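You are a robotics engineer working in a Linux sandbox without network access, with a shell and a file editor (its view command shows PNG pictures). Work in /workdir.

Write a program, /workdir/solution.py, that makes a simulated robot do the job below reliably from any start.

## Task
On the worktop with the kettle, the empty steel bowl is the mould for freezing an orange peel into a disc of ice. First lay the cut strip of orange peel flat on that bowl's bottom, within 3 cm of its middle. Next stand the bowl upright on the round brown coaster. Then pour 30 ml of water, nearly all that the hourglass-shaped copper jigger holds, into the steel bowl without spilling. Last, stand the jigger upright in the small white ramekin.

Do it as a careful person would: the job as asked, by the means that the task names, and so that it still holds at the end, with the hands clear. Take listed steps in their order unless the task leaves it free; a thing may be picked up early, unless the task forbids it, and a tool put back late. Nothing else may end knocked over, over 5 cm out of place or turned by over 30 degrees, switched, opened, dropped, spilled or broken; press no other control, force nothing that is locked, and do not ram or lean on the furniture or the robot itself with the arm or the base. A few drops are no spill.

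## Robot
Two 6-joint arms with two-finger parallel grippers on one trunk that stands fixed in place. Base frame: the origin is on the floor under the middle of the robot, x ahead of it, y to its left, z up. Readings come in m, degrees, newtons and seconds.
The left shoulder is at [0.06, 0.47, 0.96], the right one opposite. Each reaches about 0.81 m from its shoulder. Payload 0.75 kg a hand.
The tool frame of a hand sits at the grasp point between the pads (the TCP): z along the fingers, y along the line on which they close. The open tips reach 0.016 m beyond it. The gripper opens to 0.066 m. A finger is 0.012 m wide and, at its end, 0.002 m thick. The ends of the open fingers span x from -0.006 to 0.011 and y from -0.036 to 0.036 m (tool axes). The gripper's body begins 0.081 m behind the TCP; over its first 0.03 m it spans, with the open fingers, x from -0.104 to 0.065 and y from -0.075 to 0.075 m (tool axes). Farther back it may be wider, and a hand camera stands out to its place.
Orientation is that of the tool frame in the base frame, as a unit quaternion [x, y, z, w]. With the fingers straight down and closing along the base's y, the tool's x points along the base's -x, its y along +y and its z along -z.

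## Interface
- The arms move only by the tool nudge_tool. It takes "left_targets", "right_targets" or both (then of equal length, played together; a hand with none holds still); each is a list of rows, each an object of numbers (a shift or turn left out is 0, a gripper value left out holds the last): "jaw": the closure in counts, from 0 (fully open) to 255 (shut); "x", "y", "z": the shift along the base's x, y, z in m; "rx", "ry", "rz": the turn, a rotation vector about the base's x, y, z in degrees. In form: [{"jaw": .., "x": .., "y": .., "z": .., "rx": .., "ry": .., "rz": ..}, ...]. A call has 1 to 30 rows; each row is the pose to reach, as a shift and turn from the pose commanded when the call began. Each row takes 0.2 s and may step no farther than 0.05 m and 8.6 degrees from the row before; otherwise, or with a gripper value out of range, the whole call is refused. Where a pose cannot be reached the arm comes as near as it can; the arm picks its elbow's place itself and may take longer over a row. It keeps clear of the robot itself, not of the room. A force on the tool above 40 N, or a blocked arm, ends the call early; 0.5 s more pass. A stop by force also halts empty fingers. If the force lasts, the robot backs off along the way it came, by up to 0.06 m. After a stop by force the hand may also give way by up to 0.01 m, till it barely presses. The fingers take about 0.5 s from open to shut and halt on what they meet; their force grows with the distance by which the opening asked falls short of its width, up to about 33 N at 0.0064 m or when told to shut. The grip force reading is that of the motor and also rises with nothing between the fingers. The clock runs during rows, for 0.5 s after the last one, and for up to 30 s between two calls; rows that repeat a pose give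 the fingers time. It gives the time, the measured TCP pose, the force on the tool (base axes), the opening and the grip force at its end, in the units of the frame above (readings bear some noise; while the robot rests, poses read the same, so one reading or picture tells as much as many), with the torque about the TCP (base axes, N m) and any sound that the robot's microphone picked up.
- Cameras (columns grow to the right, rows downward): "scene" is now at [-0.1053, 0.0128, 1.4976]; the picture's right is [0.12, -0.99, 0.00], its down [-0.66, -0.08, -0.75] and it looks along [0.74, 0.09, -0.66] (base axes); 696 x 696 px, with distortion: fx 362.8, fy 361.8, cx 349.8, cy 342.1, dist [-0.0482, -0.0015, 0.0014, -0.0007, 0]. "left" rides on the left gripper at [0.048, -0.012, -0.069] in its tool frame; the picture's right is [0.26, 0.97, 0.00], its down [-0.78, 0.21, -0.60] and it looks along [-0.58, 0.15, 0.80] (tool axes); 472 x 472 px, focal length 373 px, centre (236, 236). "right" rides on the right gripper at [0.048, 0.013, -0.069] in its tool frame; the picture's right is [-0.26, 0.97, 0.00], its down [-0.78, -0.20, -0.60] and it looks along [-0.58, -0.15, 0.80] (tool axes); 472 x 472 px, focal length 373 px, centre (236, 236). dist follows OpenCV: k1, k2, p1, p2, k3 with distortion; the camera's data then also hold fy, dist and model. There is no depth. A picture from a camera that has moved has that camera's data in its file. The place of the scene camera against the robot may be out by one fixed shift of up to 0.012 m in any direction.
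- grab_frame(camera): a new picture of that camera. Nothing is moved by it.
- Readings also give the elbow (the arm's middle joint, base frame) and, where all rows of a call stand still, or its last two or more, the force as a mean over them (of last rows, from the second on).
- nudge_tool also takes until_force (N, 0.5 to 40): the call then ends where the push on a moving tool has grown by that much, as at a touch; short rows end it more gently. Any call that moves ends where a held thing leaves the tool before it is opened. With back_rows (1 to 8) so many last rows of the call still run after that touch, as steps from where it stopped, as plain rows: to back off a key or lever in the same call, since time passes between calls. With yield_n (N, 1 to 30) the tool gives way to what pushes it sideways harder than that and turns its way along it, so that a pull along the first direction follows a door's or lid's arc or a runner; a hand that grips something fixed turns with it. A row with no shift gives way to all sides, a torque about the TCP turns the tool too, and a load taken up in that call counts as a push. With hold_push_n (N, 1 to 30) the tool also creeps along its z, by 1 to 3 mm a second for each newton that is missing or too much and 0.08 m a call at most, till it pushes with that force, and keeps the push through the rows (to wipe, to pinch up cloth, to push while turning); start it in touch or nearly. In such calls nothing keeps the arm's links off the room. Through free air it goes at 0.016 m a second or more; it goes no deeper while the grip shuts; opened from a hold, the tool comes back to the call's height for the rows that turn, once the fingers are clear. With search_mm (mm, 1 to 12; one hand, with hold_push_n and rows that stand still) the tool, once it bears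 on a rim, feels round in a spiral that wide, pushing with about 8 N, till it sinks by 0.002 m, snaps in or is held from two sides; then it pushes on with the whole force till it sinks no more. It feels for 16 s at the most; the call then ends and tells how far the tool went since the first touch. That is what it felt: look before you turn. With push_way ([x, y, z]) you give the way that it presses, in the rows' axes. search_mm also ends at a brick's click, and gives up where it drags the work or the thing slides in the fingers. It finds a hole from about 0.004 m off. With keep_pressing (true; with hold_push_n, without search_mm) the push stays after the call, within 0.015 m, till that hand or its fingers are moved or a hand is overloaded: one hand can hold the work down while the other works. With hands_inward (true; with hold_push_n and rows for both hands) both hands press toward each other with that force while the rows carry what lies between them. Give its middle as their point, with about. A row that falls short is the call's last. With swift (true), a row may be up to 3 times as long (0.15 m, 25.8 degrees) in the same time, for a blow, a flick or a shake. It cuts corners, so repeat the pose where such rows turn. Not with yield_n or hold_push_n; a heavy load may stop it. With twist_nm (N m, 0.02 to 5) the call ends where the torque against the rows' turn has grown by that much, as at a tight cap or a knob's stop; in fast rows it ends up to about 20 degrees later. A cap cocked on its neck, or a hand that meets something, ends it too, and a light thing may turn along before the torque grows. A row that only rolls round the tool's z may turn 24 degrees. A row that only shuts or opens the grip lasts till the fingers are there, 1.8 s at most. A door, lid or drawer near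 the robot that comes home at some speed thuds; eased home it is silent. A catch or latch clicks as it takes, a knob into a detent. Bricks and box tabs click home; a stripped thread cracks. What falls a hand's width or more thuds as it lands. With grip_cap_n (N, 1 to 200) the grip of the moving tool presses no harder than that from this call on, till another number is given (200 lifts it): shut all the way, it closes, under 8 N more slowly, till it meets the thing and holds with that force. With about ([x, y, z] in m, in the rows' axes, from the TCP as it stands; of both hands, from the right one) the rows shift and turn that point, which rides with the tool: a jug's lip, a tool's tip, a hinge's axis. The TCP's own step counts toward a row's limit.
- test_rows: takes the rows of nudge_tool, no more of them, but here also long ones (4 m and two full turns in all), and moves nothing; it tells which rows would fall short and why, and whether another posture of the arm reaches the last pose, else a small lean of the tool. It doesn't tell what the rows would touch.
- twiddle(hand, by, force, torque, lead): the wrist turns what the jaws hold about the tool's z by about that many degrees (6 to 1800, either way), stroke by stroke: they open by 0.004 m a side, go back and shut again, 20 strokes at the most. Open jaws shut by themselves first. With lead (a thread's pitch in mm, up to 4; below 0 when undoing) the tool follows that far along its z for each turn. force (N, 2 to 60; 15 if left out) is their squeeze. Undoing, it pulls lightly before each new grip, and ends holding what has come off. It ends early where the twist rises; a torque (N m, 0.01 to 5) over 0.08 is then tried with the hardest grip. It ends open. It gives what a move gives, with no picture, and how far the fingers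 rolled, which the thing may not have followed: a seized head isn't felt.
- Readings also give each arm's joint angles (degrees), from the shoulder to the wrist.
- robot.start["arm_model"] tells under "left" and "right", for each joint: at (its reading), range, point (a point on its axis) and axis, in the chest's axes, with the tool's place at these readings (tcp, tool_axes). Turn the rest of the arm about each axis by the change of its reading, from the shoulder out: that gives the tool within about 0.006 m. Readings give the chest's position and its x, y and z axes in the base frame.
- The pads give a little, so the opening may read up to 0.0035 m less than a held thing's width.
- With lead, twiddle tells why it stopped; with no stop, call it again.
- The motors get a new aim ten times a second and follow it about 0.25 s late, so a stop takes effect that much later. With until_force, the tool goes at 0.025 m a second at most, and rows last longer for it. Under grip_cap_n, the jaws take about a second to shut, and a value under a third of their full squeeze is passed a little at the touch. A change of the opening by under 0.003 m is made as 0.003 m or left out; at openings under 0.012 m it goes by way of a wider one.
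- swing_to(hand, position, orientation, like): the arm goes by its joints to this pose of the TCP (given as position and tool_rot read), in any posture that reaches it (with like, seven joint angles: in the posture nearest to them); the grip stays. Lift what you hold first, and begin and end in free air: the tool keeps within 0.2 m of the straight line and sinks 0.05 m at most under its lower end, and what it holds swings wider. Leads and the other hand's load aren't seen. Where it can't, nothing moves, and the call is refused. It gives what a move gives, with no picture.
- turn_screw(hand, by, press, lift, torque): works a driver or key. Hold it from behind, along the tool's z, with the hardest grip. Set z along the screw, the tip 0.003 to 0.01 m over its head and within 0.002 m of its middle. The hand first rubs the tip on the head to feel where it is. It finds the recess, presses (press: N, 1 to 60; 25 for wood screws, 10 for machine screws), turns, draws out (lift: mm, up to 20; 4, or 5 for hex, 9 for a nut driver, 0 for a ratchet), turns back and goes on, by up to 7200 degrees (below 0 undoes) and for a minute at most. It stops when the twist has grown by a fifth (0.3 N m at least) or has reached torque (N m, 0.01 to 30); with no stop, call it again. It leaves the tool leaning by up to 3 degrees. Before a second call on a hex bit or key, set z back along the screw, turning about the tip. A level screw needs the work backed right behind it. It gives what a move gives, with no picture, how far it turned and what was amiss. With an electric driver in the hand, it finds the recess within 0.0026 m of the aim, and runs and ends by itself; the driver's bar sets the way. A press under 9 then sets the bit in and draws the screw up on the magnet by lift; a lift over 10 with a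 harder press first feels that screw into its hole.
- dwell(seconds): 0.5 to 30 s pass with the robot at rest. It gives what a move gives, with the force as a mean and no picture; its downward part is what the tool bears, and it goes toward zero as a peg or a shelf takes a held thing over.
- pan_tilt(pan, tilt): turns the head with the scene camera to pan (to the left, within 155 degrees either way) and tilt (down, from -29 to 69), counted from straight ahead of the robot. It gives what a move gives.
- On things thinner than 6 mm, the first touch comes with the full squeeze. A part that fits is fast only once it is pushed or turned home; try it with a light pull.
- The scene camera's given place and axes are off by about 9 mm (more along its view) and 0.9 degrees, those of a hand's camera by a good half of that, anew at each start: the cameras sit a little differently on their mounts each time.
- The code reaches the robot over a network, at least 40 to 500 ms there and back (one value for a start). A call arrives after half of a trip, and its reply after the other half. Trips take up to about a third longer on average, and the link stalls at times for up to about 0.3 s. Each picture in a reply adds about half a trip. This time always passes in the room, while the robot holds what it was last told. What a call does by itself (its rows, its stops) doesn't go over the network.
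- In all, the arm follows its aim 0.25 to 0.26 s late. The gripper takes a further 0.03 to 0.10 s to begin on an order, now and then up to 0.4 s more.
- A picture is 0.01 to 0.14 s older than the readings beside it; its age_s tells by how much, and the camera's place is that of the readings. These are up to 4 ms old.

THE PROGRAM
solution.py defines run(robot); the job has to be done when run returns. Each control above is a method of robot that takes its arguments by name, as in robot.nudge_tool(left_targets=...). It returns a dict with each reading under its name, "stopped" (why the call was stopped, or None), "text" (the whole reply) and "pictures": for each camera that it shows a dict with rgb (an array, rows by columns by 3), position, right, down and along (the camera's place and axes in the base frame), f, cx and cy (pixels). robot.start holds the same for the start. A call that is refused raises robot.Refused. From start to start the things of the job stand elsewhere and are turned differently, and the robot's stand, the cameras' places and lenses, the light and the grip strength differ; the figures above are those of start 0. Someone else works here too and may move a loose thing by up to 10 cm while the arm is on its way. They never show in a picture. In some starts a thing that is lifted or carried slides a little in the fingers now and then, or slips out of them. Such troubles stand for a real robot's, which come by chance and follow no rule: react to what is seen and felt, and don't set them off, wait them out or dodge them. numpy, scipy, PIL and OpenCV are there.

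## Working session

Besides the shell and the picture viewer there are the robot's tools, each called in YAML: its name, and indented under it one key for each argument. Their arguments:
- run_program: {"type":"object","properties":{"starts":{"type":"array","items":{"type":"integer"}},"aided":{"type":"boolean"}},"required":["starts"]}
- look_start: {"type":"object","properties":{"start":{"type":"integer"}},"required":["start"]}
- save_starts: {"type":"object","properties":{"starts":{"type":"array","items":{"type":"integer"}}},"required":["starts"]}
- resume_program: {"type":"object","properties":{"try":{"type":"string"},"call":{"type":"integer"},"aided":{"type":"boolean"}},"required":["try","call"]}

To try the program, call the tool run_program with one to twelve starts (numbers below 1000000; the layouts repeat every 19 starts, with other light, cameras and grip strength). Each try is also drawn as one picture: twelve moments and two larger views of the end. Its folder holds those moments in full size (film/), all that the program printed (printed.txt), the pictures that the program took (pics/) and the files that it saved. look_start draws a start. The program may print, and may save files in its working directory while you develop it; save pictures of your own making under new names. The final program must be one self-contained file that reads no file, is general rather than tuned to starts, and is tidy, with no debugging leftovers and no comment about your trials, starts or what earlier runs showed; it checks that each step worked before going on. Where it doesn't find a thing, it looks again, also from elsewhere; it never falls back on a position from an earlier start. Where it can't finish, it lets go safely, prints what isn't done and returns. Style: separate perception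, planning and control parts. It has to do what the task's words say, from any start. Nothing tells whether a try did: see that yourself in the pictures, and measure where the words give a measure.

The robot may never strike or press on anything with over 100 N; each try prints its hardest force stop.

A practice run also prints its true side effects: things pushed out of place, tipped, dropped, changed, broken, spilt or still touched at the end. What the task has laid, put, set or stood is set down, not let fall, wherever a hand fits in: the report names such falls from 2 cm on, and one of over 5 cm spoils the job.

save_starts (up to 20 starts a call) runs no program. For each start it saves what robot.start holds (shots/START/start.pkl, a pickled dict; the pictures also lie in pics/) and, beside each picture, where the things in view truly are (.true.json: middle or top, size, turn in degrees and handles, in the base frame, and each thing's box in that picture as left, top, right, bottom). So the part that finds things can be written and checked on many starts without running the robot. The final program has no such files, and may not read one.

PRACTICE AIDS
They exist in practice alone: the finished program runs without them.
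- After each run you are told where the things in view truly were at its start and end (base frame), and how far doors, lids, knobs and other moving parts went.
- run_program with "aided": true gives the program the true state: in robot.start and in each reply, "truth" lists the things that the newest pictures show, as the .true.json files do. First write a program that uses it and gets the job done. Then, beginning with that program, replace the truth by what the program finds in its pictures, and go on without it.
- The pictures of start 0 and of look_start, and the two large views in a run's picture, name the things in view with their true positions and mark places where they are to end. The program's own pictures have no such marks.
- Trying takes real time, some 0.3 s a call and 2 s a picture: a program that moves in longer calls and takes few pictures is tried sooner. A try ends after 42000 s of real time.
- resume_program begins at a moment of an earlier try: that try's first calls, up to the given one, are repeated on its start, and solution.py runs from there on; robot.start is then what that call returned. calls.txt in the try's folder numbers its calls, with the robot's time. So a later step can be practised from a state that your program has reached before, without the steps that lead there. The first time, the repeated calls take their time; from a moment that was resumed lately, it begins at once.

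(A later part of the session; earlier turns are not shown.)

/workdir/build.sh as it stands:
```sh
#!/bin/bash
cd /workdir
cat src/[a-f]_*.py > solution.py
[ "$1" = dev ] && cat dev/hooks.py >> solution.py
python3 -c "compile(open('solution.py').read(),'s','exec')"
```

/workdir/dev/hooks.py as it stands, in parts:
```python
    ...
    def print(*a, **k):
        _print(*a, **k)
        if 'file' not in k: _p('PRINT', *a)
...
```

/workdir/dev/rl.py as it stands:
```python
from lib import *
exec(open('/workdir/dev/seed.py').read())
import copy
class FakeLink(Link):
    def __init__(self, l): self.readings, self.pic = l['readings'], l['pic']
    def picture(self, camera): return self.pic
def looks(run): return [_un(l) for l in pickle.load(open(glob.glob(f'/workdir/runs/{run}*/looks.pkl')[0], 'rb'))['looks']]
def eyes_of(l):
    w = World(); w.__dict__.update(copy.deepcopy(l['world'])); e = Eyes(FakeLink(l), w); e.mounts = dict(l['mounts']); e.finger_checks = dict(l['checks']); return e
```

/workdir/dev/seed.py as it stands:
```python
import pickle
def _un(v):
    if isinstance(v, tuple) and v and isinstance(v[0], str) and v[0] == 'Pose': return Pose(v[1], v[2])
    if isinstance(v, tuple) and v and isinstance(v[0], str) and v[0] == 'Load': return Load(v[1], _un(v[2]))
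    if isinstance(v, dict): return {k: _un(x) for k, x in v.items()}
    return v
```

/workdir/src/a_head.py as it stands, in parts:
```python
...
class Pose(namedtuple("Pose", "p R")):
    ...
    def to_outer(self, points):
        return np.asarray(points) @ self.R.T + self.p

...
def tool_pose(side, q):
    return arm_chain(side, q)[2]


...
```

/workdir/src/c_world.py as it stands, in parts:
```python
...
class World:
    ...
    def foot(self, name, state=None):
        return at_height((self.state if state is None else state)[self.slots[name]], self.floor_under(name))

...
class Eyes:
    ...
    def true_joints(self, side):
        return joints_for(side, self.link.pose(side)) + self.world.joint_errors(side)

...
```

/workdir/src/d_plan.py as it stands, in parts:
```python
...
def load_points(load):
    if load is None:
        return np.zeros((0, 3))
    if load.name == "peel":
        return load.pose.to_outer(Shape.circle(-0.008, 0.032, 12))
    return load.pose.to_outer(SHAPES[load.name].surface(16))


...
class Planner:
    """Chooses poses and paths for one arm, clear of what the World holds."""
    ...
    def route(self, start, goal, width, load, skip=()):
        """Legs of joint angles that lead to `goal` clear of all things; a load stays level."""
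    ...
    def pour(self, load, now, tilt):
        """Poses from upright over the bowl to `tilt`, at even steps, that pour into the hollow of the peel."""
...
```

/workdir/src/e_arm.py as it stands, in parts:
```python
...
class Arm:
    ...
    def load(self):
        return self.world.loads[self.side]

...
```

```bash
cd /workdir/dev; cat > v4.py <<'EOF'
import sys, pickle, glob, numpy as np, cv2
run = sys.argv[1]; calls = [int(c) for c in sys.argv[2:]]
L = pickle.load(open(glob.glob(f'/workdir/runs/{run}*/looks.pkl')[0], 'rb'))['looks']
T = []
for l in L:
    if l['call'] in calls:
        im = np.asarray(l['pic']['rgb'])[..., ::-1].copy()
        if l['camera'] == 'scene': im = cv2.resize(im[200:436, 230:466], (472, 472), interpolation=cv2.INTER_CUBIC)
        cv2.putText(im, '%d %s' % (l['call'], l['camera']), (5, 20), 0, 0.7, (0, 255, 0), 2); T.append(im)
while len(T) % 3: T.append(T[0] * 0)
cv2.imwrite('/workdir/pics/v.png', np.vstack([np.hstack(T[i:i + 3]) for i in range(0, len(T), 3)]))
EOF
python3 v4.py 036_start387 152 159 160 163 164 172; python3 - <<'EOF'
import pickle, numpy as np
np.set_printoptions(precision=1, suppress=True)
D = pickle.load(open('/workdir/runs/036_start387/looks.pkl','rb'))
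for m in D['moves']:
    if 147<=m[0]<=170: print(m[0], m[4], m[5], m[6])
for l in D['looks']:
    if l['call'] in (152,159,163,171): print(l['call'], l['truth']['tall copper jigger'], l['truth']['steel cube bowl'])
EOF
```

```text
147 [ 56.2 -25.4 149.  -72.4  25.5  92.3] [4.6, -0.1, 4.4] 0.052
148 [ 56.5 -25.1 149.3 -73.1  25.8  93. ] [1.1, -0.4, 3.3] 0.0234
149 [ 56.4 -25.  149.2 -72.8  25.8  92.8] [-3.3, 2.4, 2.7] 0.023
150 [ 56.4 -27.  147.8 -65.4  26.8  84.7] [1.3, 0.1, -11.0] 0.023
151 [ 56.6 -27.6 147.  -64.7  28.   83.8] [1.9, -0.4, -11.0] 0.023
153 [ 56.6 -32.6 139.2 -47.1  36.2  63.5] [3.0, -1.3, -10.8] 0.0255
154 [ 58.4  -1.4 113.4 -51.9  29.6  68.1] [-9.1, -11.6, -4.1] 0.0255
155 [ 58.7  22.6  80.9 -41.7  34.1  54.8] [-9.4, -18.2, -6.1] 0.0251
156 [ 58.3  22.7  80.3 -40.5  32.9  53.2] [-4.1, -4.1, -7.8] 0.0251
157 [ 58.2  23.1  83.8 -47.3  29.2  60.3] [1.5, 4.3, 7.9] 0.025
158 [ 58.3  23.6  84.6 -46.2  29.5  59.8] [-0.8, -4.0, 3.2] 0.0248
161 [ 57.7  23.3  77.  -20.8  39.7  39.6] [-6.9, -10.6, -8.6] 0.0248
162 [55.2 23.1 70.4 -2.7 48.5 31.7] [-10.7, -13.6, -9.7] 0.0246
165 [ 57.3  23.1  77.  -24.5  38.8  43.3] [5.5, 7.8, 6.4] 0.0246
166 [ 59.2  23.   84.7 -46.4  29.   54.7] [3.4, 6.5, 5.3] 0.0246
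167 [ 59.2  22.8  83.5 -43.8  30.4  51.9] [-0.1, -1.6, -9.5] 0.0246
168 [ 59.2  22.1  83.2 -43.3  30.9  51.2] [1.8, 3.5, -6.6] 0.0246
169 [ 65.1  17.8  93.6 -54.2  27.2  64.1] [9.2, 18.8, -0.6] 0.0246
170 [ 65.6  17.7  94.6 -55.4  28.1  65.9] [4.1, 7.1, 2.1] 0.0245
152 {'name': 'tall copper jigger', 'centre': [0.297, -0.26, 0.99], 'size': [0.045, 0.044, 0.121], 'yaw': 81.0, 'tilt': 0, 'foot_top_z': [0.929, 1.05], 'at': 152} {'name': 'steel cube bowl', 'centre': [0.471, -0.005, 0.944], 'size': [0.164, 0.16, 0.055], 'yaw': -167.0, 'tilt': 0, 'foot_top_z': [0.916, 0.971], 'at': 152}
159 {'name': 'tall copper jigger', 'centre': [0.427, 0.0, 1.003], 'size': [0.045, 0.044, 0.121], 'yaw': 99.0, 'tilt': 54, 'foot_top_z': [0.943, 1.064], 'at': 159} {'name': 'steel cube bowl', 'centre': [0.461, 0.0, 0.954], 'size': [0.164, 0.16, 0.055], 'yaw': -159.0, 'tilt': 14, 'foot_top_z': [0.905, 1.004], 'at': 159}
163 {'name': 'tall copper jigger', 'centre': [0.399, 0.008, 1.048], 'size': [0.045, 0.044, 0.121], 'yaw': 112.0, 'tilt': 74, 'foot_top_z': [1.003, 1.092], 'at': 163} {'name': 'steel cube bowl', 'centre': [0.404, -0.006, 0.942], 'size': [0.164, 0.16, 0.055], 'yaw': -154.0, 'tilt': 6, 'foot_top_z': [0.904, 0.981], 'at': 163}
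171 {'name': 'tall copper jigger', 'centre': [0.355, 0.008, 1.005], 'size': [0.045, 0.044, 0.121], 'yaw': 111.0, 'tilt': 61, 'foot_top_z': [0.948, 1.062], 'at': 171} {'name': 'steel cube bowl', 'centre': [0.394, -0.003, 0.942], 'size': [0.164, 0.16, 0.055], 'yaw': -147.0, 'tilt': 5, 'foot_top_z': [0.905, 0.979], 'at': 171}
```

View /workdir/pics/v.png

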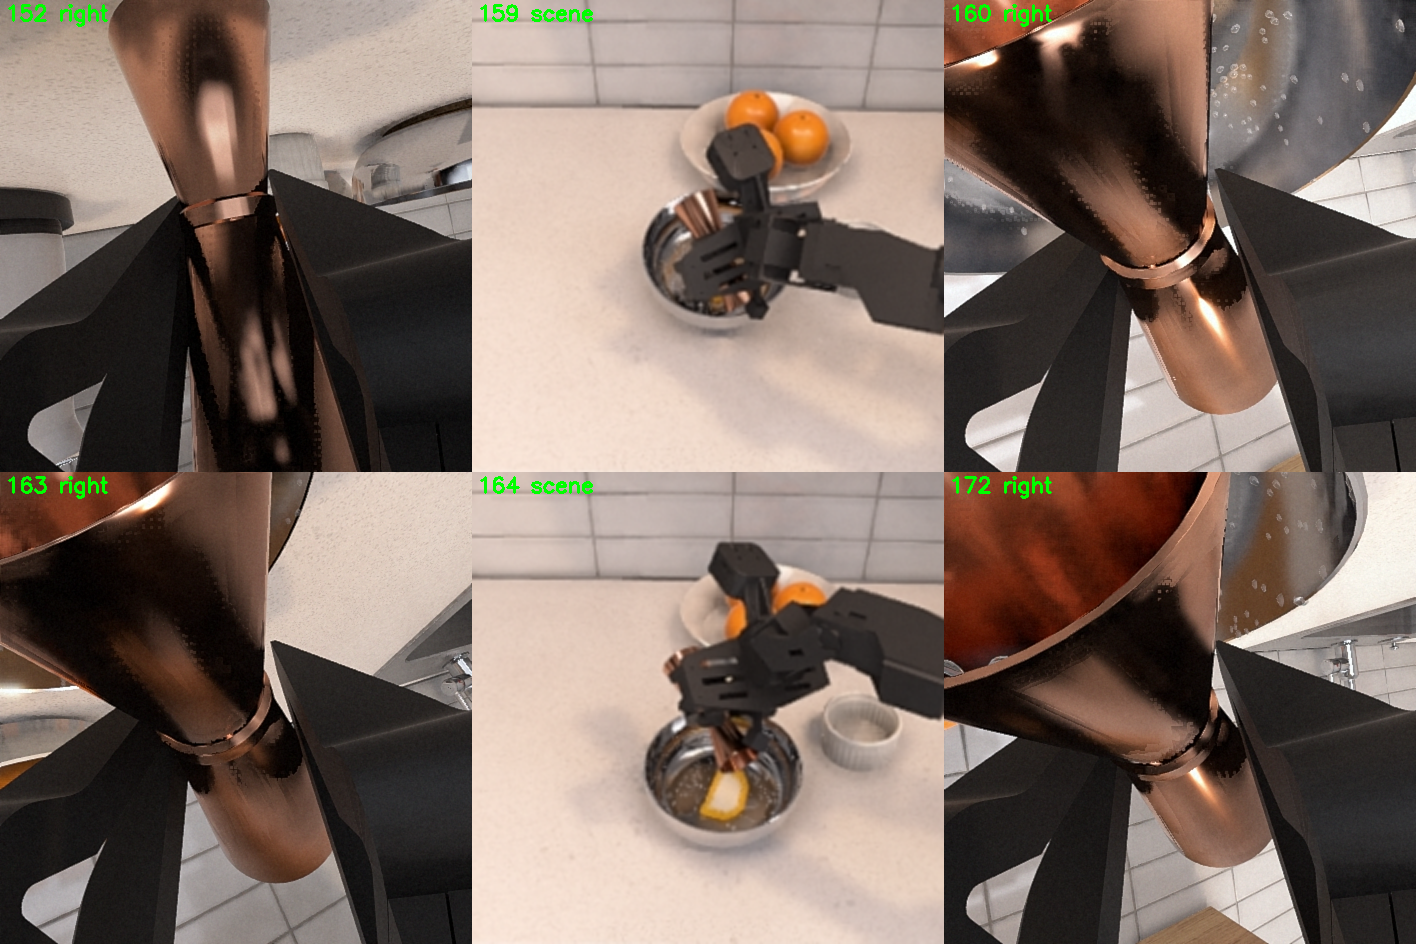

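```bash
cd /workdir/dev; cat lib.py | head -20; cat > t11.py <<'EOF'
from rl import *
from rl import _un
np.set_printoptions(suppress=True, precision=3, linewidth=200)
for f in sorted(glob.glob('../runs/036_start3*')):
    L = [_un(l) for l in pickle.load(open(f + '/looks.pkl', 'rb'))['looks']]
    l = [l for l in L if any(x and x.name == 'jigger' for x in l['world']['loads'].values())][0]
    e = eyes_of(l); w = e.world; side = [s for s, x in w.loads.items() if x][0]; load = w.loads[side]; P = Planner(w, side); q = e.true_joints(side)
    goal = P.pour(load, q, 75).poses[0]; legs = P.route(q, goal, 0.023, load); b = w.foot('bowl')
    worst = 1
    for qq in np.vstack(legs):
        pts = tool_pose(side, qq).to_outer(load_points(load)) - b
        worst = min(worst, np.hypot(np.hypot(pts[:, 0], pts[:, 1]) - 0.081, pts[:, 2] - 0.055).min())
    M = pickle.load(open(f + '/looks.pkl', 'rb'))['moves']
    print(f[-3:], side, 'legs', [(tool_pose(side, leg[-1]) @ load.pose).p - b for leg in legs], 'nearest to rim %.3f' % worst, 'widths', sorted({m[6] for m in M if m[0] > l['call'] - 3 and m[1] == side and m[6] < 0.03}))
EOF
cd ..; ./build.sh; cd dev; python3 t11.py
```

```text
import sys, os, pickle, glob, json, time
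for _f in sorted(glob.glob('/workdir/src/[a-f]_*.py')): exec(compile(open(_f).read(), _f, 'exec'))
from mont import mont
NAMES = {'bowl': 'steel cube bowl', 'coaster': 'coaster', 'ramekin': 'ramekin', 'jigger': 'tall copper jigger', 'peel': 'orange peel'}
def load(run): return pickle.load(open(f'/workdir/runs/{run}/log.pkl', 'rb'))['log']
def read_pose(r, k): return Pose(np.array(r[k + '_position']), Rotation.from_quat(r[k + '_tool_rot']).as_matrix())
def draw(im, pic, shape, pose, col=(0, 255, 0), z=1):
    pts, _ = shape.outline(pose.to_inner(pic.camera.p), 0.1 * shape.radius)
    for u in pic.project(pose.to_outer(pts)):
        if np.abs(u).max() < 5000: cv2.circle(im, tuple((((u + .5) * z - .5) * 16).astype(int)), 14, col, -1, cv2.LINE_AA, 4)
383 right legs [array([-0.119, -0.079,  0.067]), array([-0.033,  0.016,  0.067]), array([-0.033,  0.016,  0.037])] nearest to rim 0.012 widths [0.022]
386 right legs [array([-0.084, -0.182,  0.075]), array([-0.026,  0.015,  0.075]), array([-0.026,  0.015,  0.045])] nearest to rim 0.020 widths [0.0219, 0.0227, 0.023]
387 right legs [array([-0.174, -0.26 ,  0.067]), array([-0.037,  0.006,  0.067]), array([-0.037,  0.006,  0.037])] nearest to rim 0.012 widths [0.023, 0.0244, 0.0245, 0.0246, 0.0248, 0.025, 0.0251, 0.0255]
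389 left legs [array([-0.155, -0.139,  0.067]), array([-0.028, -0.018,  0.067]), array([-0.028, -0.018,  0.037])] nearest to rim 0.012 widths [0.0234]
390 right legs [array([-0.032, -0.215,  0.067]), array([-0.083, -0.099,  0.067]), array([-0.035,  0.018,  0.067]), array([-0.035,  0.018,  0.037])] nearest to rim 0.012 widths [0.0242, 0.025, 0.0255]
391 right legs [array([-0.063, -0.135,  0.076]), array([-0.094, -0.046,  0.076]), array([-0.029,  0.022,  0.076]), array([-0.029,  0.022,  0.046])] nearest to rim 0.021 widths [0.0221, 0.0222]
392 right legs [array([-0.085, -0.259,  0.067]), array([-0.033,  0.016,  0.067]), array([-0.033,  0.016,  0.037])] nearest to rim 0.012 widths [0.0217, 0.0218, 0.0227]
395 right legs [array([-0.111, -0.154,  0.067]), array([-0.037,  0.029,  0.067]), array([-0.037,  0.029,  0.037])] nearest to rim 0.012 widths [0.0228]
397 right legs [array([-0.067, -0.136,  0.067]), array([-0.004, -0.035,  0.067]), array([-0.004, -0.035,  0.037])] nearest to rim 0.012 widths [0.0236]
398 right legs [array([-0.096, -0.181,  0.067]), array([-0.035,  0.017,  0.067]), array([-0.035,  0.017,  0.037])] nearest to rim 0.012 widths [0.0224, 0.0227, 0.023]
```

View /workdir/runs/036_start389/film.png

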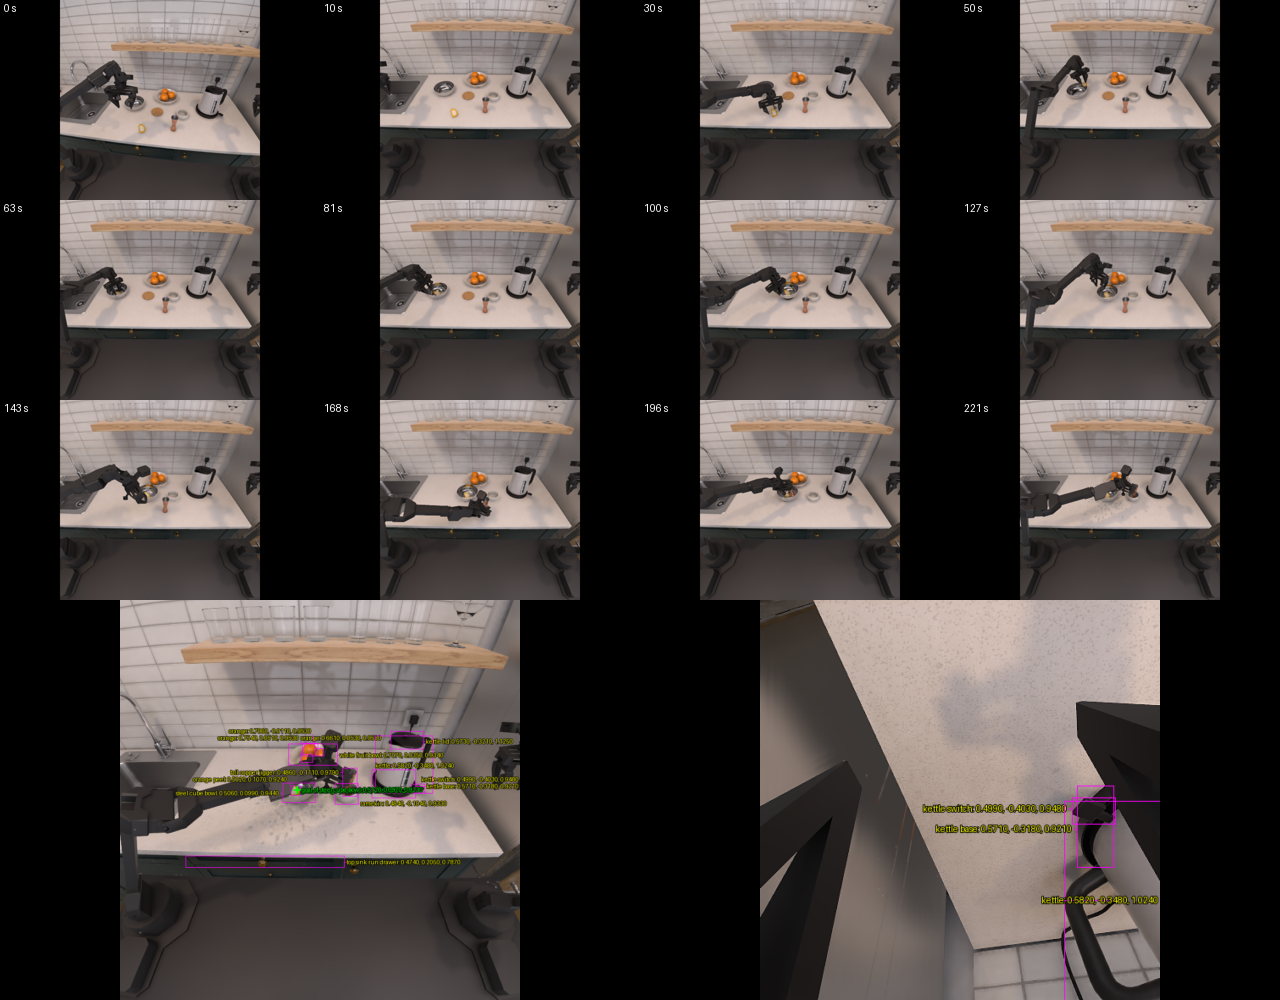

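```bash
cd /workdir; ls runs/036_start383/film runs/036_start389/film; sed -n '/tilt_through 0.018/,$p' runs/036_start383/dev.txt | cut -c1-200;  sed -n '/tilt_through 0.018/,$p' runs/036_start389/dev.txt | cut -c1-200
```

```text
runs/036_start383/film:
00_0s.png
01_8s.png
02_27s.png
03_49s.png
04_69s.png
05_85s.png
06_103s.png
07_126s.png
08_142s.png
09_173s.png
10_199s.png
11_217s.png

runs/036_start389/film:
00_0s.png
01_10s.png
02_30s.png
03_50s.png
04_63s.png
05_81s.png
06_100s.png
07_127s.png
08_143s.png
09_168s.png
10_196s.png
11_221s.png
[151 187s] tilt_through 0.018 took 4.2 tilt 24.9
[152 187s] look right ('bowl',)  | d(0 0 1)(0.3 0.1 -0.1) je(-0.2 -0.2 -0.0 3.2 -2.9 -0.2) | held tilt 25.5 true 24 err (6 7 -4) | bW:0.14/0.34/0.18
[153 187s] look scene ('bowl',)  | held tilt 25.5 true 24 err (6 7 -4) | bW:-
[154 193s] tilt_through 0.014 took 6.0 tilt 73.4
[154 193s] LIPS (-15 3 169) (-15 3 161) (-15 3 143) (-15 3 124) (-15 3 106) (-15 3 104) (-15 3 104) (-15 3 103) heading -32 peel (-1 -3 3) 28.0
[156 199s] tilt_through 0.036 took 4.1 tilt 0.2
[156 199s] >> stand_jigger
[157 202s]    dash right [ 0.528 -0.141  1.038] err (2 1 3)
[158 202s] look scene ('ramekin',) p(12 8) b(9 8) r(9 4) | held tilt 0.5 true 3 err (9 6 1) | b:0.53/0.89/1.00 r:0.25/0.77/0.30
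[159 202s] look right ('ramekin',)  | d(0 1 3)(-0.2 -0.5 0.2) je(-0.2 -0.3 -0.1 2.6 -2.8 -0.4) | held tilt 1.2 true 3 err (10 8 3) | rW:-
[160 204s]    sweep right [ 0.527 -0.142  0.988] err (-2 -1 2) [0.9, 2.5, 4.4]
[161 205s]    sweep right [ 0.527 -0.142  0.973] err (1 -2 3) [0.4, -1.2, 7.4]
[161 205s] >> let_go
[161 205s]    put jigger [ 0.528 -0.145  0.921] was None
[162 207s]    jaws (0.048,) 0.0479 0.0
[163 210s]    sweep right [ 0.461 -0.158  1.085] err (-1 3 -5) [1.8, -1.6, -10.2]
[164 210s] look right ('jigger',)  | d(-0 0 -0)(-0.1 0.0 0.0) je(-0.2 -0.3 -0.0 2.9 -2.8 -0.4) | j:0.06/0.27/0.43 jW:0.06/0.35/0.49
[164 210s] >> find
[165 210s] look scene ('jigger',) p(12 8) b(9 8) r(9 4) | j:- jW:- b:0.54/0.91/1.00 r:0.28/0.63/0.45
[166 212s]    travel left [0.28  0.498 1.16 ] err (-2 0 3) q [  8. -24.  94.  -0. 108.   7.]
[168 217s]    travel right [ 0.28  -0.498  1.16 ] err (-1 1 3) q [ -8. -24.  94.   2. 108.  -8.]
[169 217s] look scene ('jigger',) p(12 8) b(9 8) j(14 4) r(9 4) | j:0.46/0.81/1.00 b:0.54/0.91/1.00 r:0.42/0.79/0.72
[169 217s] PRINT Done.
[143 194s] tilt_through 0.018 took 7.0 tilt 31.9
[144 194s] look left ('bowl',)  | d(0 -0 1)(-0.1 -0.1 -0.0) je(0.2 -0.3 -0.3 -1.7 -0.6 2.8) | held tilt 31.5 true 30 err (-1 -5 3) | b:- bW:- c:-
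[145 194s] look scene ('bowl',) b(1 -5) r(-3 -8) | held tilt 31.5 true 30 err (-1 -5 2) | r:0.42/0.82/1.00 b:0.28/0.92/0.26
[146 201s] tilt_through 0.014 took 6.5 tilt 76.0
[146 201s] LIPS (-13 -0 160) (-13 -0 141) (-13 -0 122) (-13 -0 106) (-13 -0 98) (-13 -0 90) (-13 -0 82) heading 37 peel (-1 9 3) 22.0
[148 207s] tilt_through 0.036 took 4.4 tilt 0.9
[148 207s] >> stand_jigger
[149 210s]    dash left [ 0.482 -0.113  1.041] err (-1 1 2)
[150 210s] look scene ('ramekin',) r(-3 -8) | held tilt 0.3 true 4 err (-2 -5 3) | r:0.29/0.74/0.45
[151 210s] look left ('ramekin',)  | d(0 -0 1)(-0.1 -0.3 -0.2) je(0.2 -0.3 -0.3 -1.6 -0.7 2.9) | held tilt 0.3 true 4 err (-1 -5 4) | rW:-
[152 212s]    sweep left [ 0.481 -0.113  0.992] err (-1 1 -10) [3.1, -4.5, 5.4]
[154 215s]    sweep left [ 0.481 -0.113  0.977] err (1 -1 5) [2.2, -5.7, 5.1]
[154 215s] >> let_go
[154 215s]    put jigger [ 0.482 -0.113  0.923] was None
[155 218s]    jaws (0.048,) 0.0483 0.0
[156 221s]    sweep left [ 0.43  -0.073  1.097] err (1 -2 -8) [-1.6, 3.2, -9.4]
[157 221s] look left ('jigger',) j(1 -7) | d(-0 -0 -2)(-0.0 0.4 0.1) je(0.2 -0.2 -0.2 -1.9 -0.5 2.7) | j:0.32/0.91/0.45
[157 221s] PRINT Done.
```

```bash
cd /workdir/dev; python3 v4.py 036_start383 152 158 159 169; cp ../pics/v.png ../pics/v1.png; python3 v4.py 036_start389 144 145 150 151 157; python3 - <<'EOF'
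import cv2, numpy as np
a=cv2.imread('/workdir/pics/v1.png'); b=cv2.imread('/workdir/pics/v.png')
f=cv2.imread('/workdir/runs/036_start383/film/10_199s.png'); print(f.shape)
s=f.shape[0]/696
a[472:,472:944]=cv2.resize(f[int(200*s):int(436*s),int(230*s):int(466*s)],(472,472),interpolation=cv2.INTER_CUBIC)
f=cv2.imread('/workdir/runs/036_start389/film/10_196s.png')
b[472:,944:]=cv2.resize(f[int(200*s):int(436*s),int(230*s):int(466*s)],(472,472),interpolation=cv2.INTER_CUBIC)
cv2.imwrite('/workdir/pics/v1.png',a); cv2.imwrite('/workdir/pics/v.png',b)
EOF
```

```text
(400, 640, 3)
```

View /workdir/pics/v1.png

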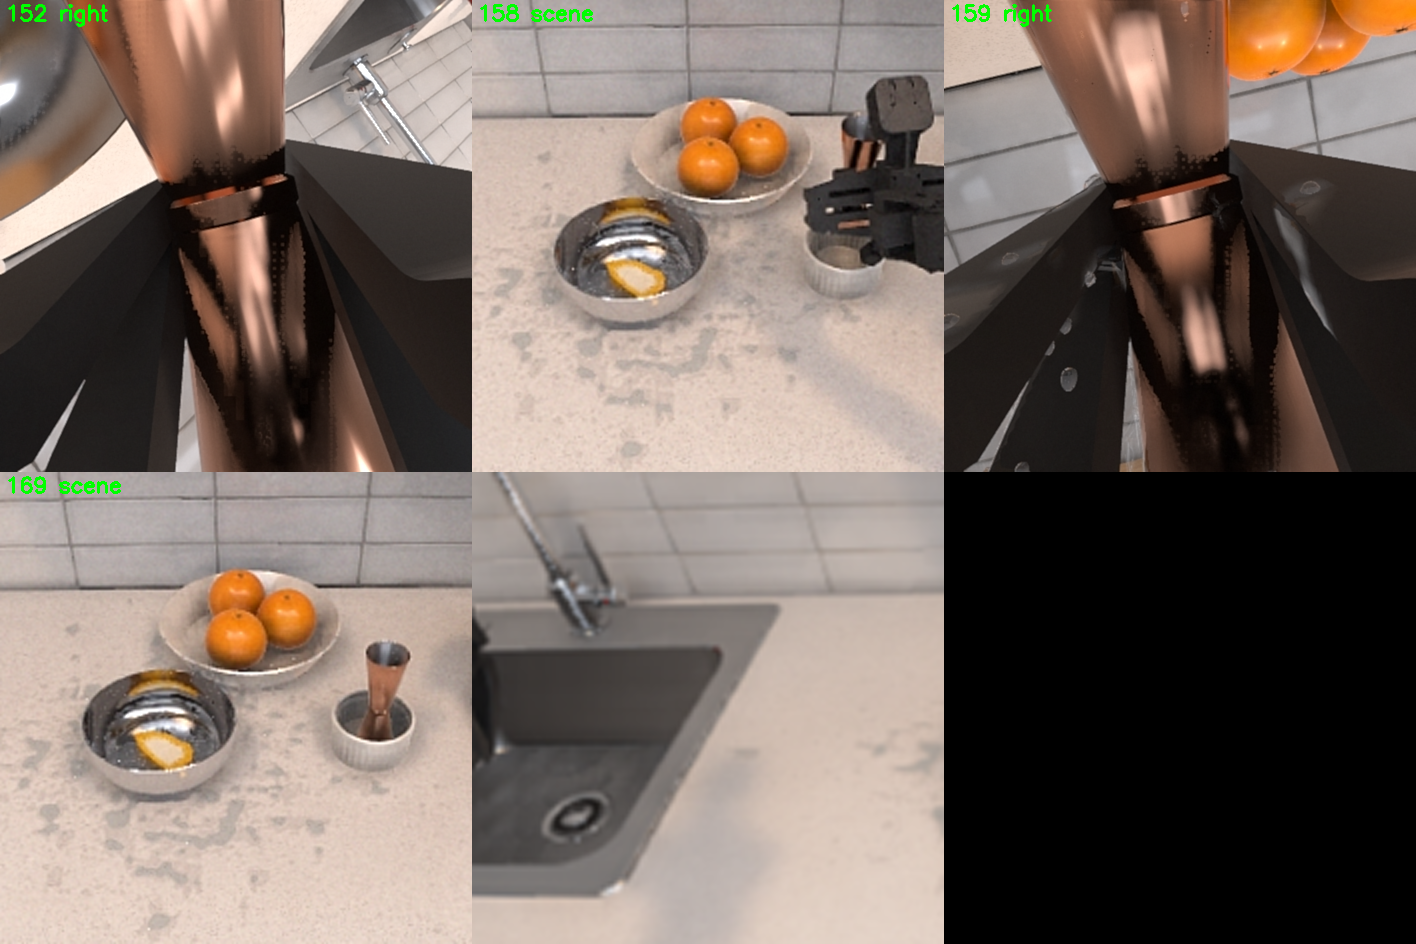

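View /workdir/pics/v.png

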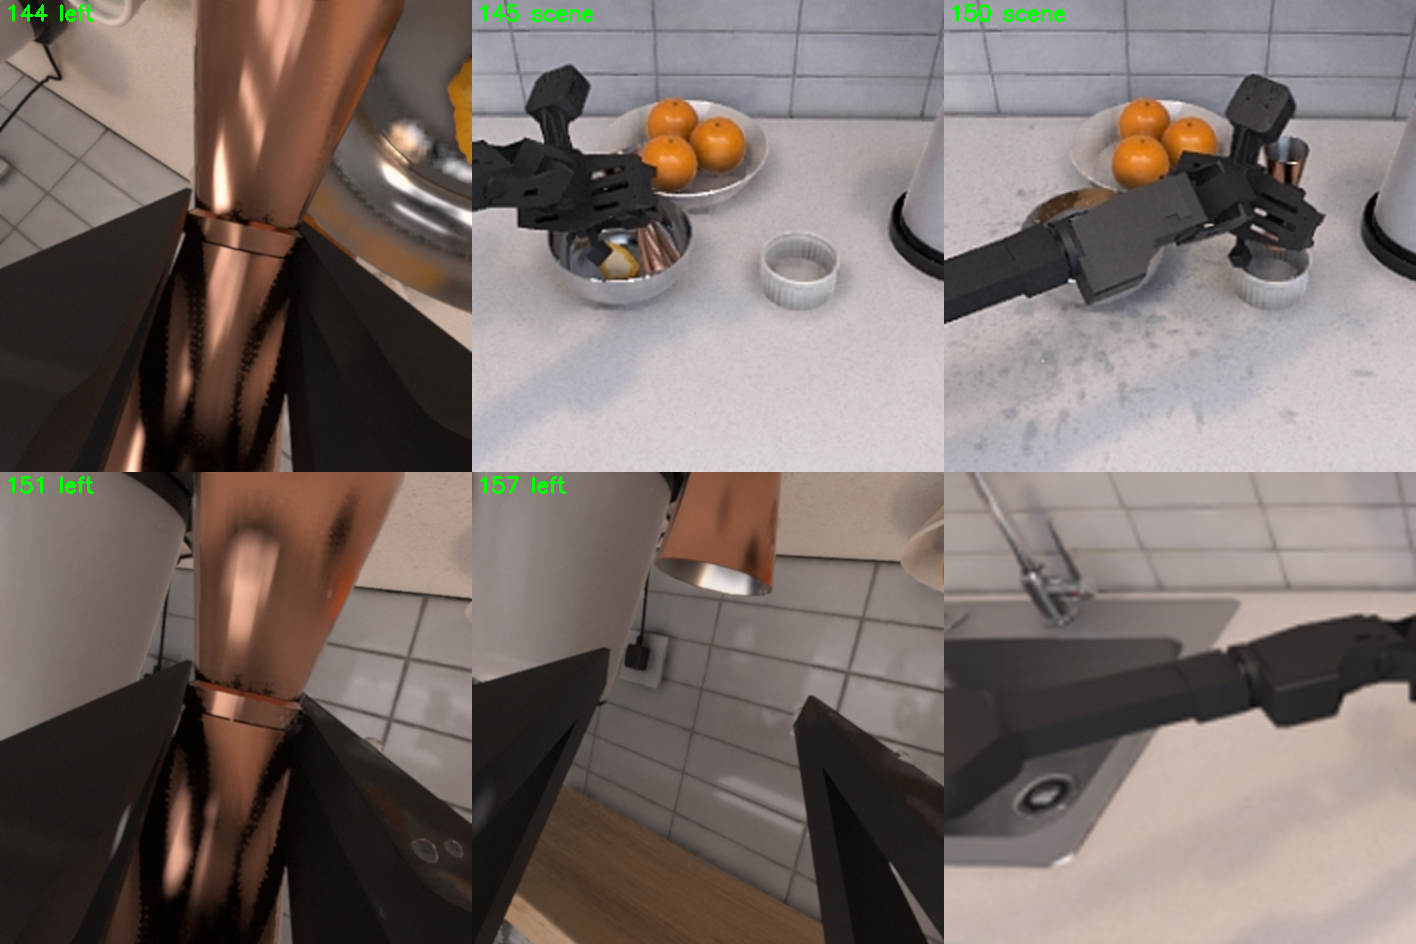

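```bash
cd /workdir/dev; ls -lt | head -50; for f in x[1-8].py; do echo "=== $f"; head -c 1500 $f; echo; done
```

```text
total 332
-rw-r--r-- 1 agent agent  1064 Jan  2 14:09 t11.py
-rw-r--r-- 1 agent agent   652 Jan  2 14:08 v4.py
-rw-r--r-- 1 agent agent  1931 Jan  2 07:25 x10.py
-rw-r--r-- 1 agent agent   718 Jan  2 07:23 m10.py
-rw-r--r-- 1 agent agent  1424 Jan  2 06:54 t10.py
-rw-r--r-- 1 agent agent  1343 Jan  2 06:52 t9.py
-rw-r--r-- 1 agent agent  1080 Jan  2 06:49 v3.py
-rw-r--r-- 1 agent agent   902 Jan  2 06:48 v2.py
-rw-r--r-- 1 agent agent   425 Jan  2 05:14 t8.py
-rw-r--r-- 1 agent agent  2023 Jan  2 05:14 t7.py
-rw-r--r-- 1 agent agent   879 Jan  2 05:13 t6.py
-rw-r--r-- 1 agent agent   808 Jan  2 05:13 m9.py
-rw-r--r-- 1 agent agent  1941 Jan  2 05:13 x9.py
-rw-r--r-- 1 agent agent   779 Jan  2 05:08 v1.py
-rw-r--r-- 1 agent agent  2387 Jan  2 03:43 mock.py
-rw-r--r-- 1 agent agent  4489 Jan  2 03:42 x7.py
-rw-r--r-- 1 agent agent  2932 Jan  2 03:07 x8.py
-rw-r--r-- 1 agent agent  1490 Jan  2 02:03 x6.py
-rw-r--r-- 1 agent agent   835 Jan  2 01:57 t5.py
-rw-r--r-- 1 agent agent  1078 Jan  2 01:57 t4.py
-rw-r--r-- 1 agent agent  1848 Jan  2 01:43 t3.py
-rw-r--r-- 1 agent agent 18020 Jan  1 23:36 s57.py
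-rw-r--r-- 1 agent agent  7402 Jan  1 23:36 e3.py
-rw-r--r-- 1 agent agent   940 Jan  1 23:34 t2.py
-rw-r--r-- 1 agent agent  1133 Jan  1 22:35 g3.py
-rw-r--r-- 1 agent agent  5041 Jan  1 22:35 hooks.py
-rw-r--r-- 1 agent agent 11779 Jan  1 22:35 e2.py
-rw-r--r-- 1 agent agent   560 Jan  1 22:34 t1.py
-rw-r--r-- 1 agent agent  2383 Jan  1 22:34 e1.py
-rw-r--r-- 1 agent agent   588 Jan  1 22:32 r1.py
-rw-r--r-- 1 agent agent   522 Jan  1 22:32 rl.py
-rw-r--r-- 1 agent agent  1212 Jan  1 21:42 x5.py
-rw-r--r-- 1 agent agent    62 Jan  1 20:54 par.py
-rw-r--r-- 1 agent agent  1554 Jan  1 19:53 x4.py
-rwxr-xr-x 1 agent agent   186 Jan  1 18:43 px.sh
-rw-r--r-- 1 agent agent  1001 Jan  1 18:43 wet.py
-rw-r--r-- 1 agent agent   700 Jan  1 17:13 x3.py
-rw-r--r-- 1 agent agent 22308 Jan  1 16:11 s143.py
-rw-r--r-- 1 agent agent  1586 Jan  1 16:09 g2.py
-rw-r--r-- 1 agent agent   243 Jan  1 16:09 crop.py
-rw-r--r-- 1 agent agent  1407 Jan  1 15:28 x2.py
-rw-r--r-- 1 agent agent  1968 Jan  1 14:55 g1.py
-rw-r--r-- 1 agent agent 22300 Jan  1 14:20 s155.py
-rw-r--r-- 1 agent agent   831 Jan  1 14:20 mkseed.py
-rw-r--r-- 1 agent agent   321 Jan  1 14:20 seed.py
-rw-r--r-- 1 agent agent   190 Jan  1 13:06 sub.py
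-rw-r--r-- 1 agent agent   587 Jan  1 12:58 x1.py
-rw-r--r-- 1 agent agent  2509 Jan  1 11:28 p1.py
-rw-r--r-- 1 agent agent  1084 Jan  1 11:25 s1.py
=== x1.py

def run(robot):
    link, world = Link(robot), World(); arm = Arm(link, world, 'left')
    def show(tag, pic=True):
        r = link.call('grab_frame', camera='left'); t = [t for t in r['truth'] if t['name'] == 'orange peel']
        print(tag, arm.pose.p.round(4), 'w', arm.width, link.readings['left_gripper_force'], t and (t[0]['centre'], [c[2] for c in t[0]['corners']], t[0]['top_z']))
    show('closed')
    link.call('dwell', seconds=2); show('dwell')
    p = arm.pose
    for k in range(1, 7):
        arm._pass_through([joints_for('left', p.shifted(UP * 0.004 * k))]); show(k)

=== x2.py
def pour_course(job, arm, lips, phi):
    """lips: rows (tilt, back, short, height over brim); phi: pouring direction from the fingers' heading"""
    J = arm.pose @ facing(arm.load.pose)
    az = AZ if AZ is not None else heading(J.R[:, 0])
    brim = job.world.foot('bowl') + UP * 0.055
    L = np.array(lips)
    def station(angle):
        R = about_z(az) @ turn(angle * level(phi + 90))
        lip = brim - np.interp(angle, L[:, 0], L[:, 1]) * level(az + phi) - np.interp(angle, L[:, 0], L[:, 2]) * level(az + phi + 90) + UP * np.interp(angle, L[:, 0], L[:, 3])
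        return Pose(lip - R @ (JIGGER.radius * level(phi) + UP * JIGGER.height), R) @ facing(arm.load.pose).inverse()
    return station

def run(robot):
    job = seeded(robot); arm, left = job.arms['right'], job.arms['left']
    st = pour_course(job, arm, LIPS, PHI)
    def go(a, b, pace, stride):
        arm.follow(np.array([arm.joints] + [joints_for('right', st(x)) for x in np.linspace(a, b, 8)]), pace, stride)
    go(25, 28, SLOW, 5); arm.settle(st(28), 0.003)
    for a, b, pace, stride in STEPS:
        go(a, b, pace, stride); print(b, job.link.readings['time'], round(angle_between((arm.pose @ arm.load.pose).R[:, 2], UP), 1), (arm.pose.p - st(b).p).round(3))
    robot.dwell(seconds=2)
    go(75, 25, CALM, 24); arm.follow(arm.planner.swept(arm.joints, arm.pose.shifted([0.0, -0.16, 0.03])), CALM); job.link.picture('scene')

=== x3.py
def _pour(self, load, now, tilt):
    bowl, hold, options = self.world.foot("bowl"), facing(load.pose), []
    course, fall = pouring_course(hold, tilt, WAY, ASIDE); print('fall', fall)
    for swing in range(-96, 97, 12):
        frame = Pose(bowl, about_z(self.bearing(bowl) + swing))
        options.append((abs(swing) / 40, [frame @ tool for tool in course]))
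    return self._best(options, now, JIGGER_WAIST, load, ("bowl",))
Planner.pour = _pour
def run(robot):
    job = _S['job'] = seeded(robot); job.jigger_arm = job.arms['right']; job.pour_tilt = 75
    job.pour_water()
    arm = job.jigger_arm
    arm.travel(Pose(np.array([0.4, -0.3, 1.1]), pointing(20, 33))); job.link.picture('scene')

=== x4.py
def course_of(hold, tilt, way, back, side):
    global LIP_RADIUS
    LIP_RADIUS = np.hypot(back, side)
    return pouring_course(hold, tilt, way, np.sign(way) * np.degrees(np.arctan2(side, back)))
def run(robot):
    job = _S['job'] = seeded(robot); arm = job.arms['right']
    b = job.world.foot('bowl'); hold = facing(arm.load.pose); park = Pose(np.array([0.38, -0.33, 1.1]), pointing(20, 33))
    course, fall = course_of(hold, 75, WAY, BACK, SIDE)
    plan = arm.planner._best([(abs(s) / 40, [Pose(b, about_z(arm.planner.bearing(b) + s)) @ t for t in course]) for s in range(-96, 97, 12)], arm.joints, 0.024, arm.load, ('bowl',))
    poses = plan.poses; J = [p @ hold for p in poses]
    lips = np.array([j.to_outer(JIGGER.radius * level(WAY) + UP * JIGGER.height) for j in J]) - b
    print('cost %.1f' % plan.cost, 'lip', lips[0, :2].round(3), 'heading %.0f' % heading(J[-1].R[:, 2]), (lips[5:, 2] * 1000).round())
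    arm.travel(park); job.link.picture('scene')
    arm.travel(poses[0])
    def go(ps, pace, stride=24): arm.follow(np.array([arm.joints] + [joints_for('right', p) for p in ps]), pace, stride)
    go(poses[:6], CALM, 5); arm.settle(poses[5], 0.003); t0 = job.link.readings['time']
    go(poses[6:], PACE); print('took %.1f' % (job.link.readings['time'] - t0 - 0.7), 'tilt %.1f' % angle_between((arm.pose @ hold).R[:, 2], UP), (arm.pose.p - poses[-1].p).round(3))
    robot.dwell(seconds=2)
    go([p.shifted(UP * 0.04) for p in poses[-3:3:-1]] + [poses[0].shifted(UP * 0.02)], 
=== x5.py
def run(robot):
    global LIP_RADIUS
    job = _S['job'] = seeded(robot); arm, left = job.arms['right'], job.arms['left']
    b = job.world.foot('bowl'); hold = facing(arm.load.pose)
    LIP_RADIUS = 0.0466
    course, fall = pouring_course(hold, 75, -60, -15)
    poses = [Pose(b, about_z(43)) @ t for t in course]
    mount = job.eyes.mounts['left']; R = pointing(-72, 80)
    left.travel(Pose(b + [0.0, 0, 0.02] - R @ mount.to_outer(unit([0, -0.25, 1]) * 0.3), R))
    arm.travel(poses[0])
    def go(ps, pace, stride=24): arm.follow(np.array([arm.joints] + [joints_for('right', p) for p in ps]), pace, stride)
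    go(poses[:6], CALM, 5); arm.settle(poses[5], 0.003); job.link.picture('left')
    go(poses[6:], 0.04); t0 = job.link.readings['time']
    for k in range(30):
        r = job.link.call('grab_frame', camera='left'); T = {t['name']: t for t in r.get('truth', [])}
        p, bw = T.get('orange peel', {}), T.get('steel cube bowl', {})
        _p(k, '%.1f' % (job.link.readings['time'] - t0), p.get('centre'), p.get('top_z'), p.get('corners'), p.get('tilt'), '|', bw.get('centre'), bw.get('yaw'), bw.get('tilt'))
        if k % 2: job.link.call('dwell', seconds=0.5)
    job.link.picture('scene')

=== x6.py
def _truth(job, name, camera='scene'):
    job.link.picture(camera); return _S['truth'][_N[name]]
def _flipped(t): return np.mean([c[2] for c in t['corners']]) < t['centre'][2] - 0.0003
def _flip(job):
    arm = job.arms['left']; home = job.world.foot('peel')
    for k in range(5):
        job.get_bearings(arm, 'peel', 'bowl', 'coaster')
        if job.attempt(lambda: job.pick_peel(arm) if not arm.load else None): return
        opts = []
        for swing, roll, z, pitch in itertools.product(range(-90, 91, 10), (0, 180), (0.1, 0.12, 0.14), (-15, -5)):
            R = pointing(arm.planner.bearing(home) + swing, pitch) @ about_z(roll)
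            opts.append((100 * z + pitch / 4, [Pose(at_height(home, TOP + z), R)]))
        plan = arm.planner._best(opts, arm.joints, 0.035, arm.load)
        _p('flip pose', plan.poses[0].p, plan.poses[0].R[:, 2], plan.poses[0].R[:, 0])
        arm.travel(arm.pose.shifted(UP * 0.12))
        load = arm.load; job.world.loads['left'] = None
        try: arm.travel(plan.poses[0])
        except Halted: arm.travel(plan.poses[0])
        job.link.picture('scene')
        arm.set_jaws(OPEN, gradually=True)
        job.world.put('peel', home, 0.03)
        job.rest(arm); job.find('peel'); t = _truth(job, 'peel'); _p('FLIP', k, t, _flipped(t))
        if _flipped(t): return
def run(robot):
    job = _S['job'] = Job(robot)
    job.attempt(job.survey)
    _flip(job)
    job.attempt(job.lay_peel)
    _p(_truth(job, 'peel'), _truth(job, 'bowl'))

=== x7.py
def _truth(job, name, camera='scene'):
    job.link.picture(camera); return _S['truth'][_N[name]]
def _flipped(t): return np.mean([c[2] for c in t['corners']]) < t['centre'][2] - 0.0006
def _flip(job):
    arm = job.arms['left']; home = job.world.foot('peel') + [0, 0.04, 0]
    for k in range(5):
        if k == 0: job.get_bearings(arm, 'peel', 'bowl', 'coaster')
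        if job.attempt(lambda: job.pick_peel(arm) if not arm.load else None): return
        opts = []
        for swing, roll, z, pitch in itertools.product(range(-90, 91, 10), (0, 180), (0.1, 0.12, 0.14), (-25, -15, -5)):
            R = pointing(arm.planner.bearing(home) + swing, pitch) @ about_z(roll)
            opts.append((100 * z + pitch / 4, [Pose(at_height(home, TOP + z), R)]))
        plan = arm.planner._best(opts, arm.joints, 0.035, arm.load)
        _p('flip pose', plan.poses[0].p, plan.poses[0].R[:, 2], plan.poses[0].R[:, 0])
        arm.travel(arm.pose.shifted(UP * 0.12))
        load = arm.load; job.world.loads['left'] = None
        try: arm.travel(plan.poses[0])
        except Halted: arm.travel(plan.poses[0])
        job.link.picture('scene')
        arm.set_jaws(OPEN, gradually=True)
        job.world.put('peel', home, 0.03)
        job.rest(arm); job.find('peel'); t = _truth(job, 'peel'); _p('FLIP', k, t, _flipped(t))
        if _flipped(t): return

VAR = {364.6: ('flip', 0, .052, 70), 359.2: ('flip', 0, .052, 70), 363.1: ('flip', 3, .052, 70), 365.9: ('flip', 8, .052, 70),
       348.0: ('none',
=== x8.py
def _truth(job, name, camera='scene'):
    job.link.picture(camera); return _S['truth'][_N[name]]
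def run(robot):
    global PEEL_BEND
    job = _S['job'] = Job(robot); arm = job.arms['left']
    job.attempt(job.survey); job.get_bearings(arm, 'peel', 'bowl', 'coaster'); home = job.world.foot('peel')
    h = int(robot.start['pictures']['scene']['f'] * 10); stops = []
    nudge = Arm._nudge
    def quiet(self, rows, **o):
        try: nudge(self, rows, **o)
        except Halted: stops.append(phase)
    Arm._nudge = quiet
    for k in range(7):
        width = (0.026, 0.030, 0.033, 0.035)[(h + k) % 4]; height = (0.010, 0.005, 0.001)[(h + k) % 3]; del stops[:]
        try:
            phase = 'pick'; arm.set_jaws(PEEL_OPENING)
            over, grasp = job.close_in(arm, "peel", lambda: arm.planner.peel_pick(arm.joints), "take the peel")
            arm.glide(over.towards(grasp, 0.3), 0.004)
            grasp = grasp.shifted(job.shift_of("peel", arm.side)); t0 = _S['truth'][_N['peel']]
            arm.glide(grasp.shifted(UP * 0.012), 0.0025)
            if arm.lower(grasp, 0.01): job.note_touch(arm, grasp.p[2])
            low = arm.pose
            phase = 'shut'; arm.set_jaws(width, LIGHT_GRIP); a = (arm.width, job.link.readings['left_gripper_force'])
            phase = 'lift'; arm.glide(low.shifted(UP * 0.025), 0.004); b = (arm.width, job.link.readings['left_gripper_force'])
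            phase = 'carry'; arm.follow(arm.planner.straight(arm.joints, low.shifted([0.03, 0.03, 0.1]
```

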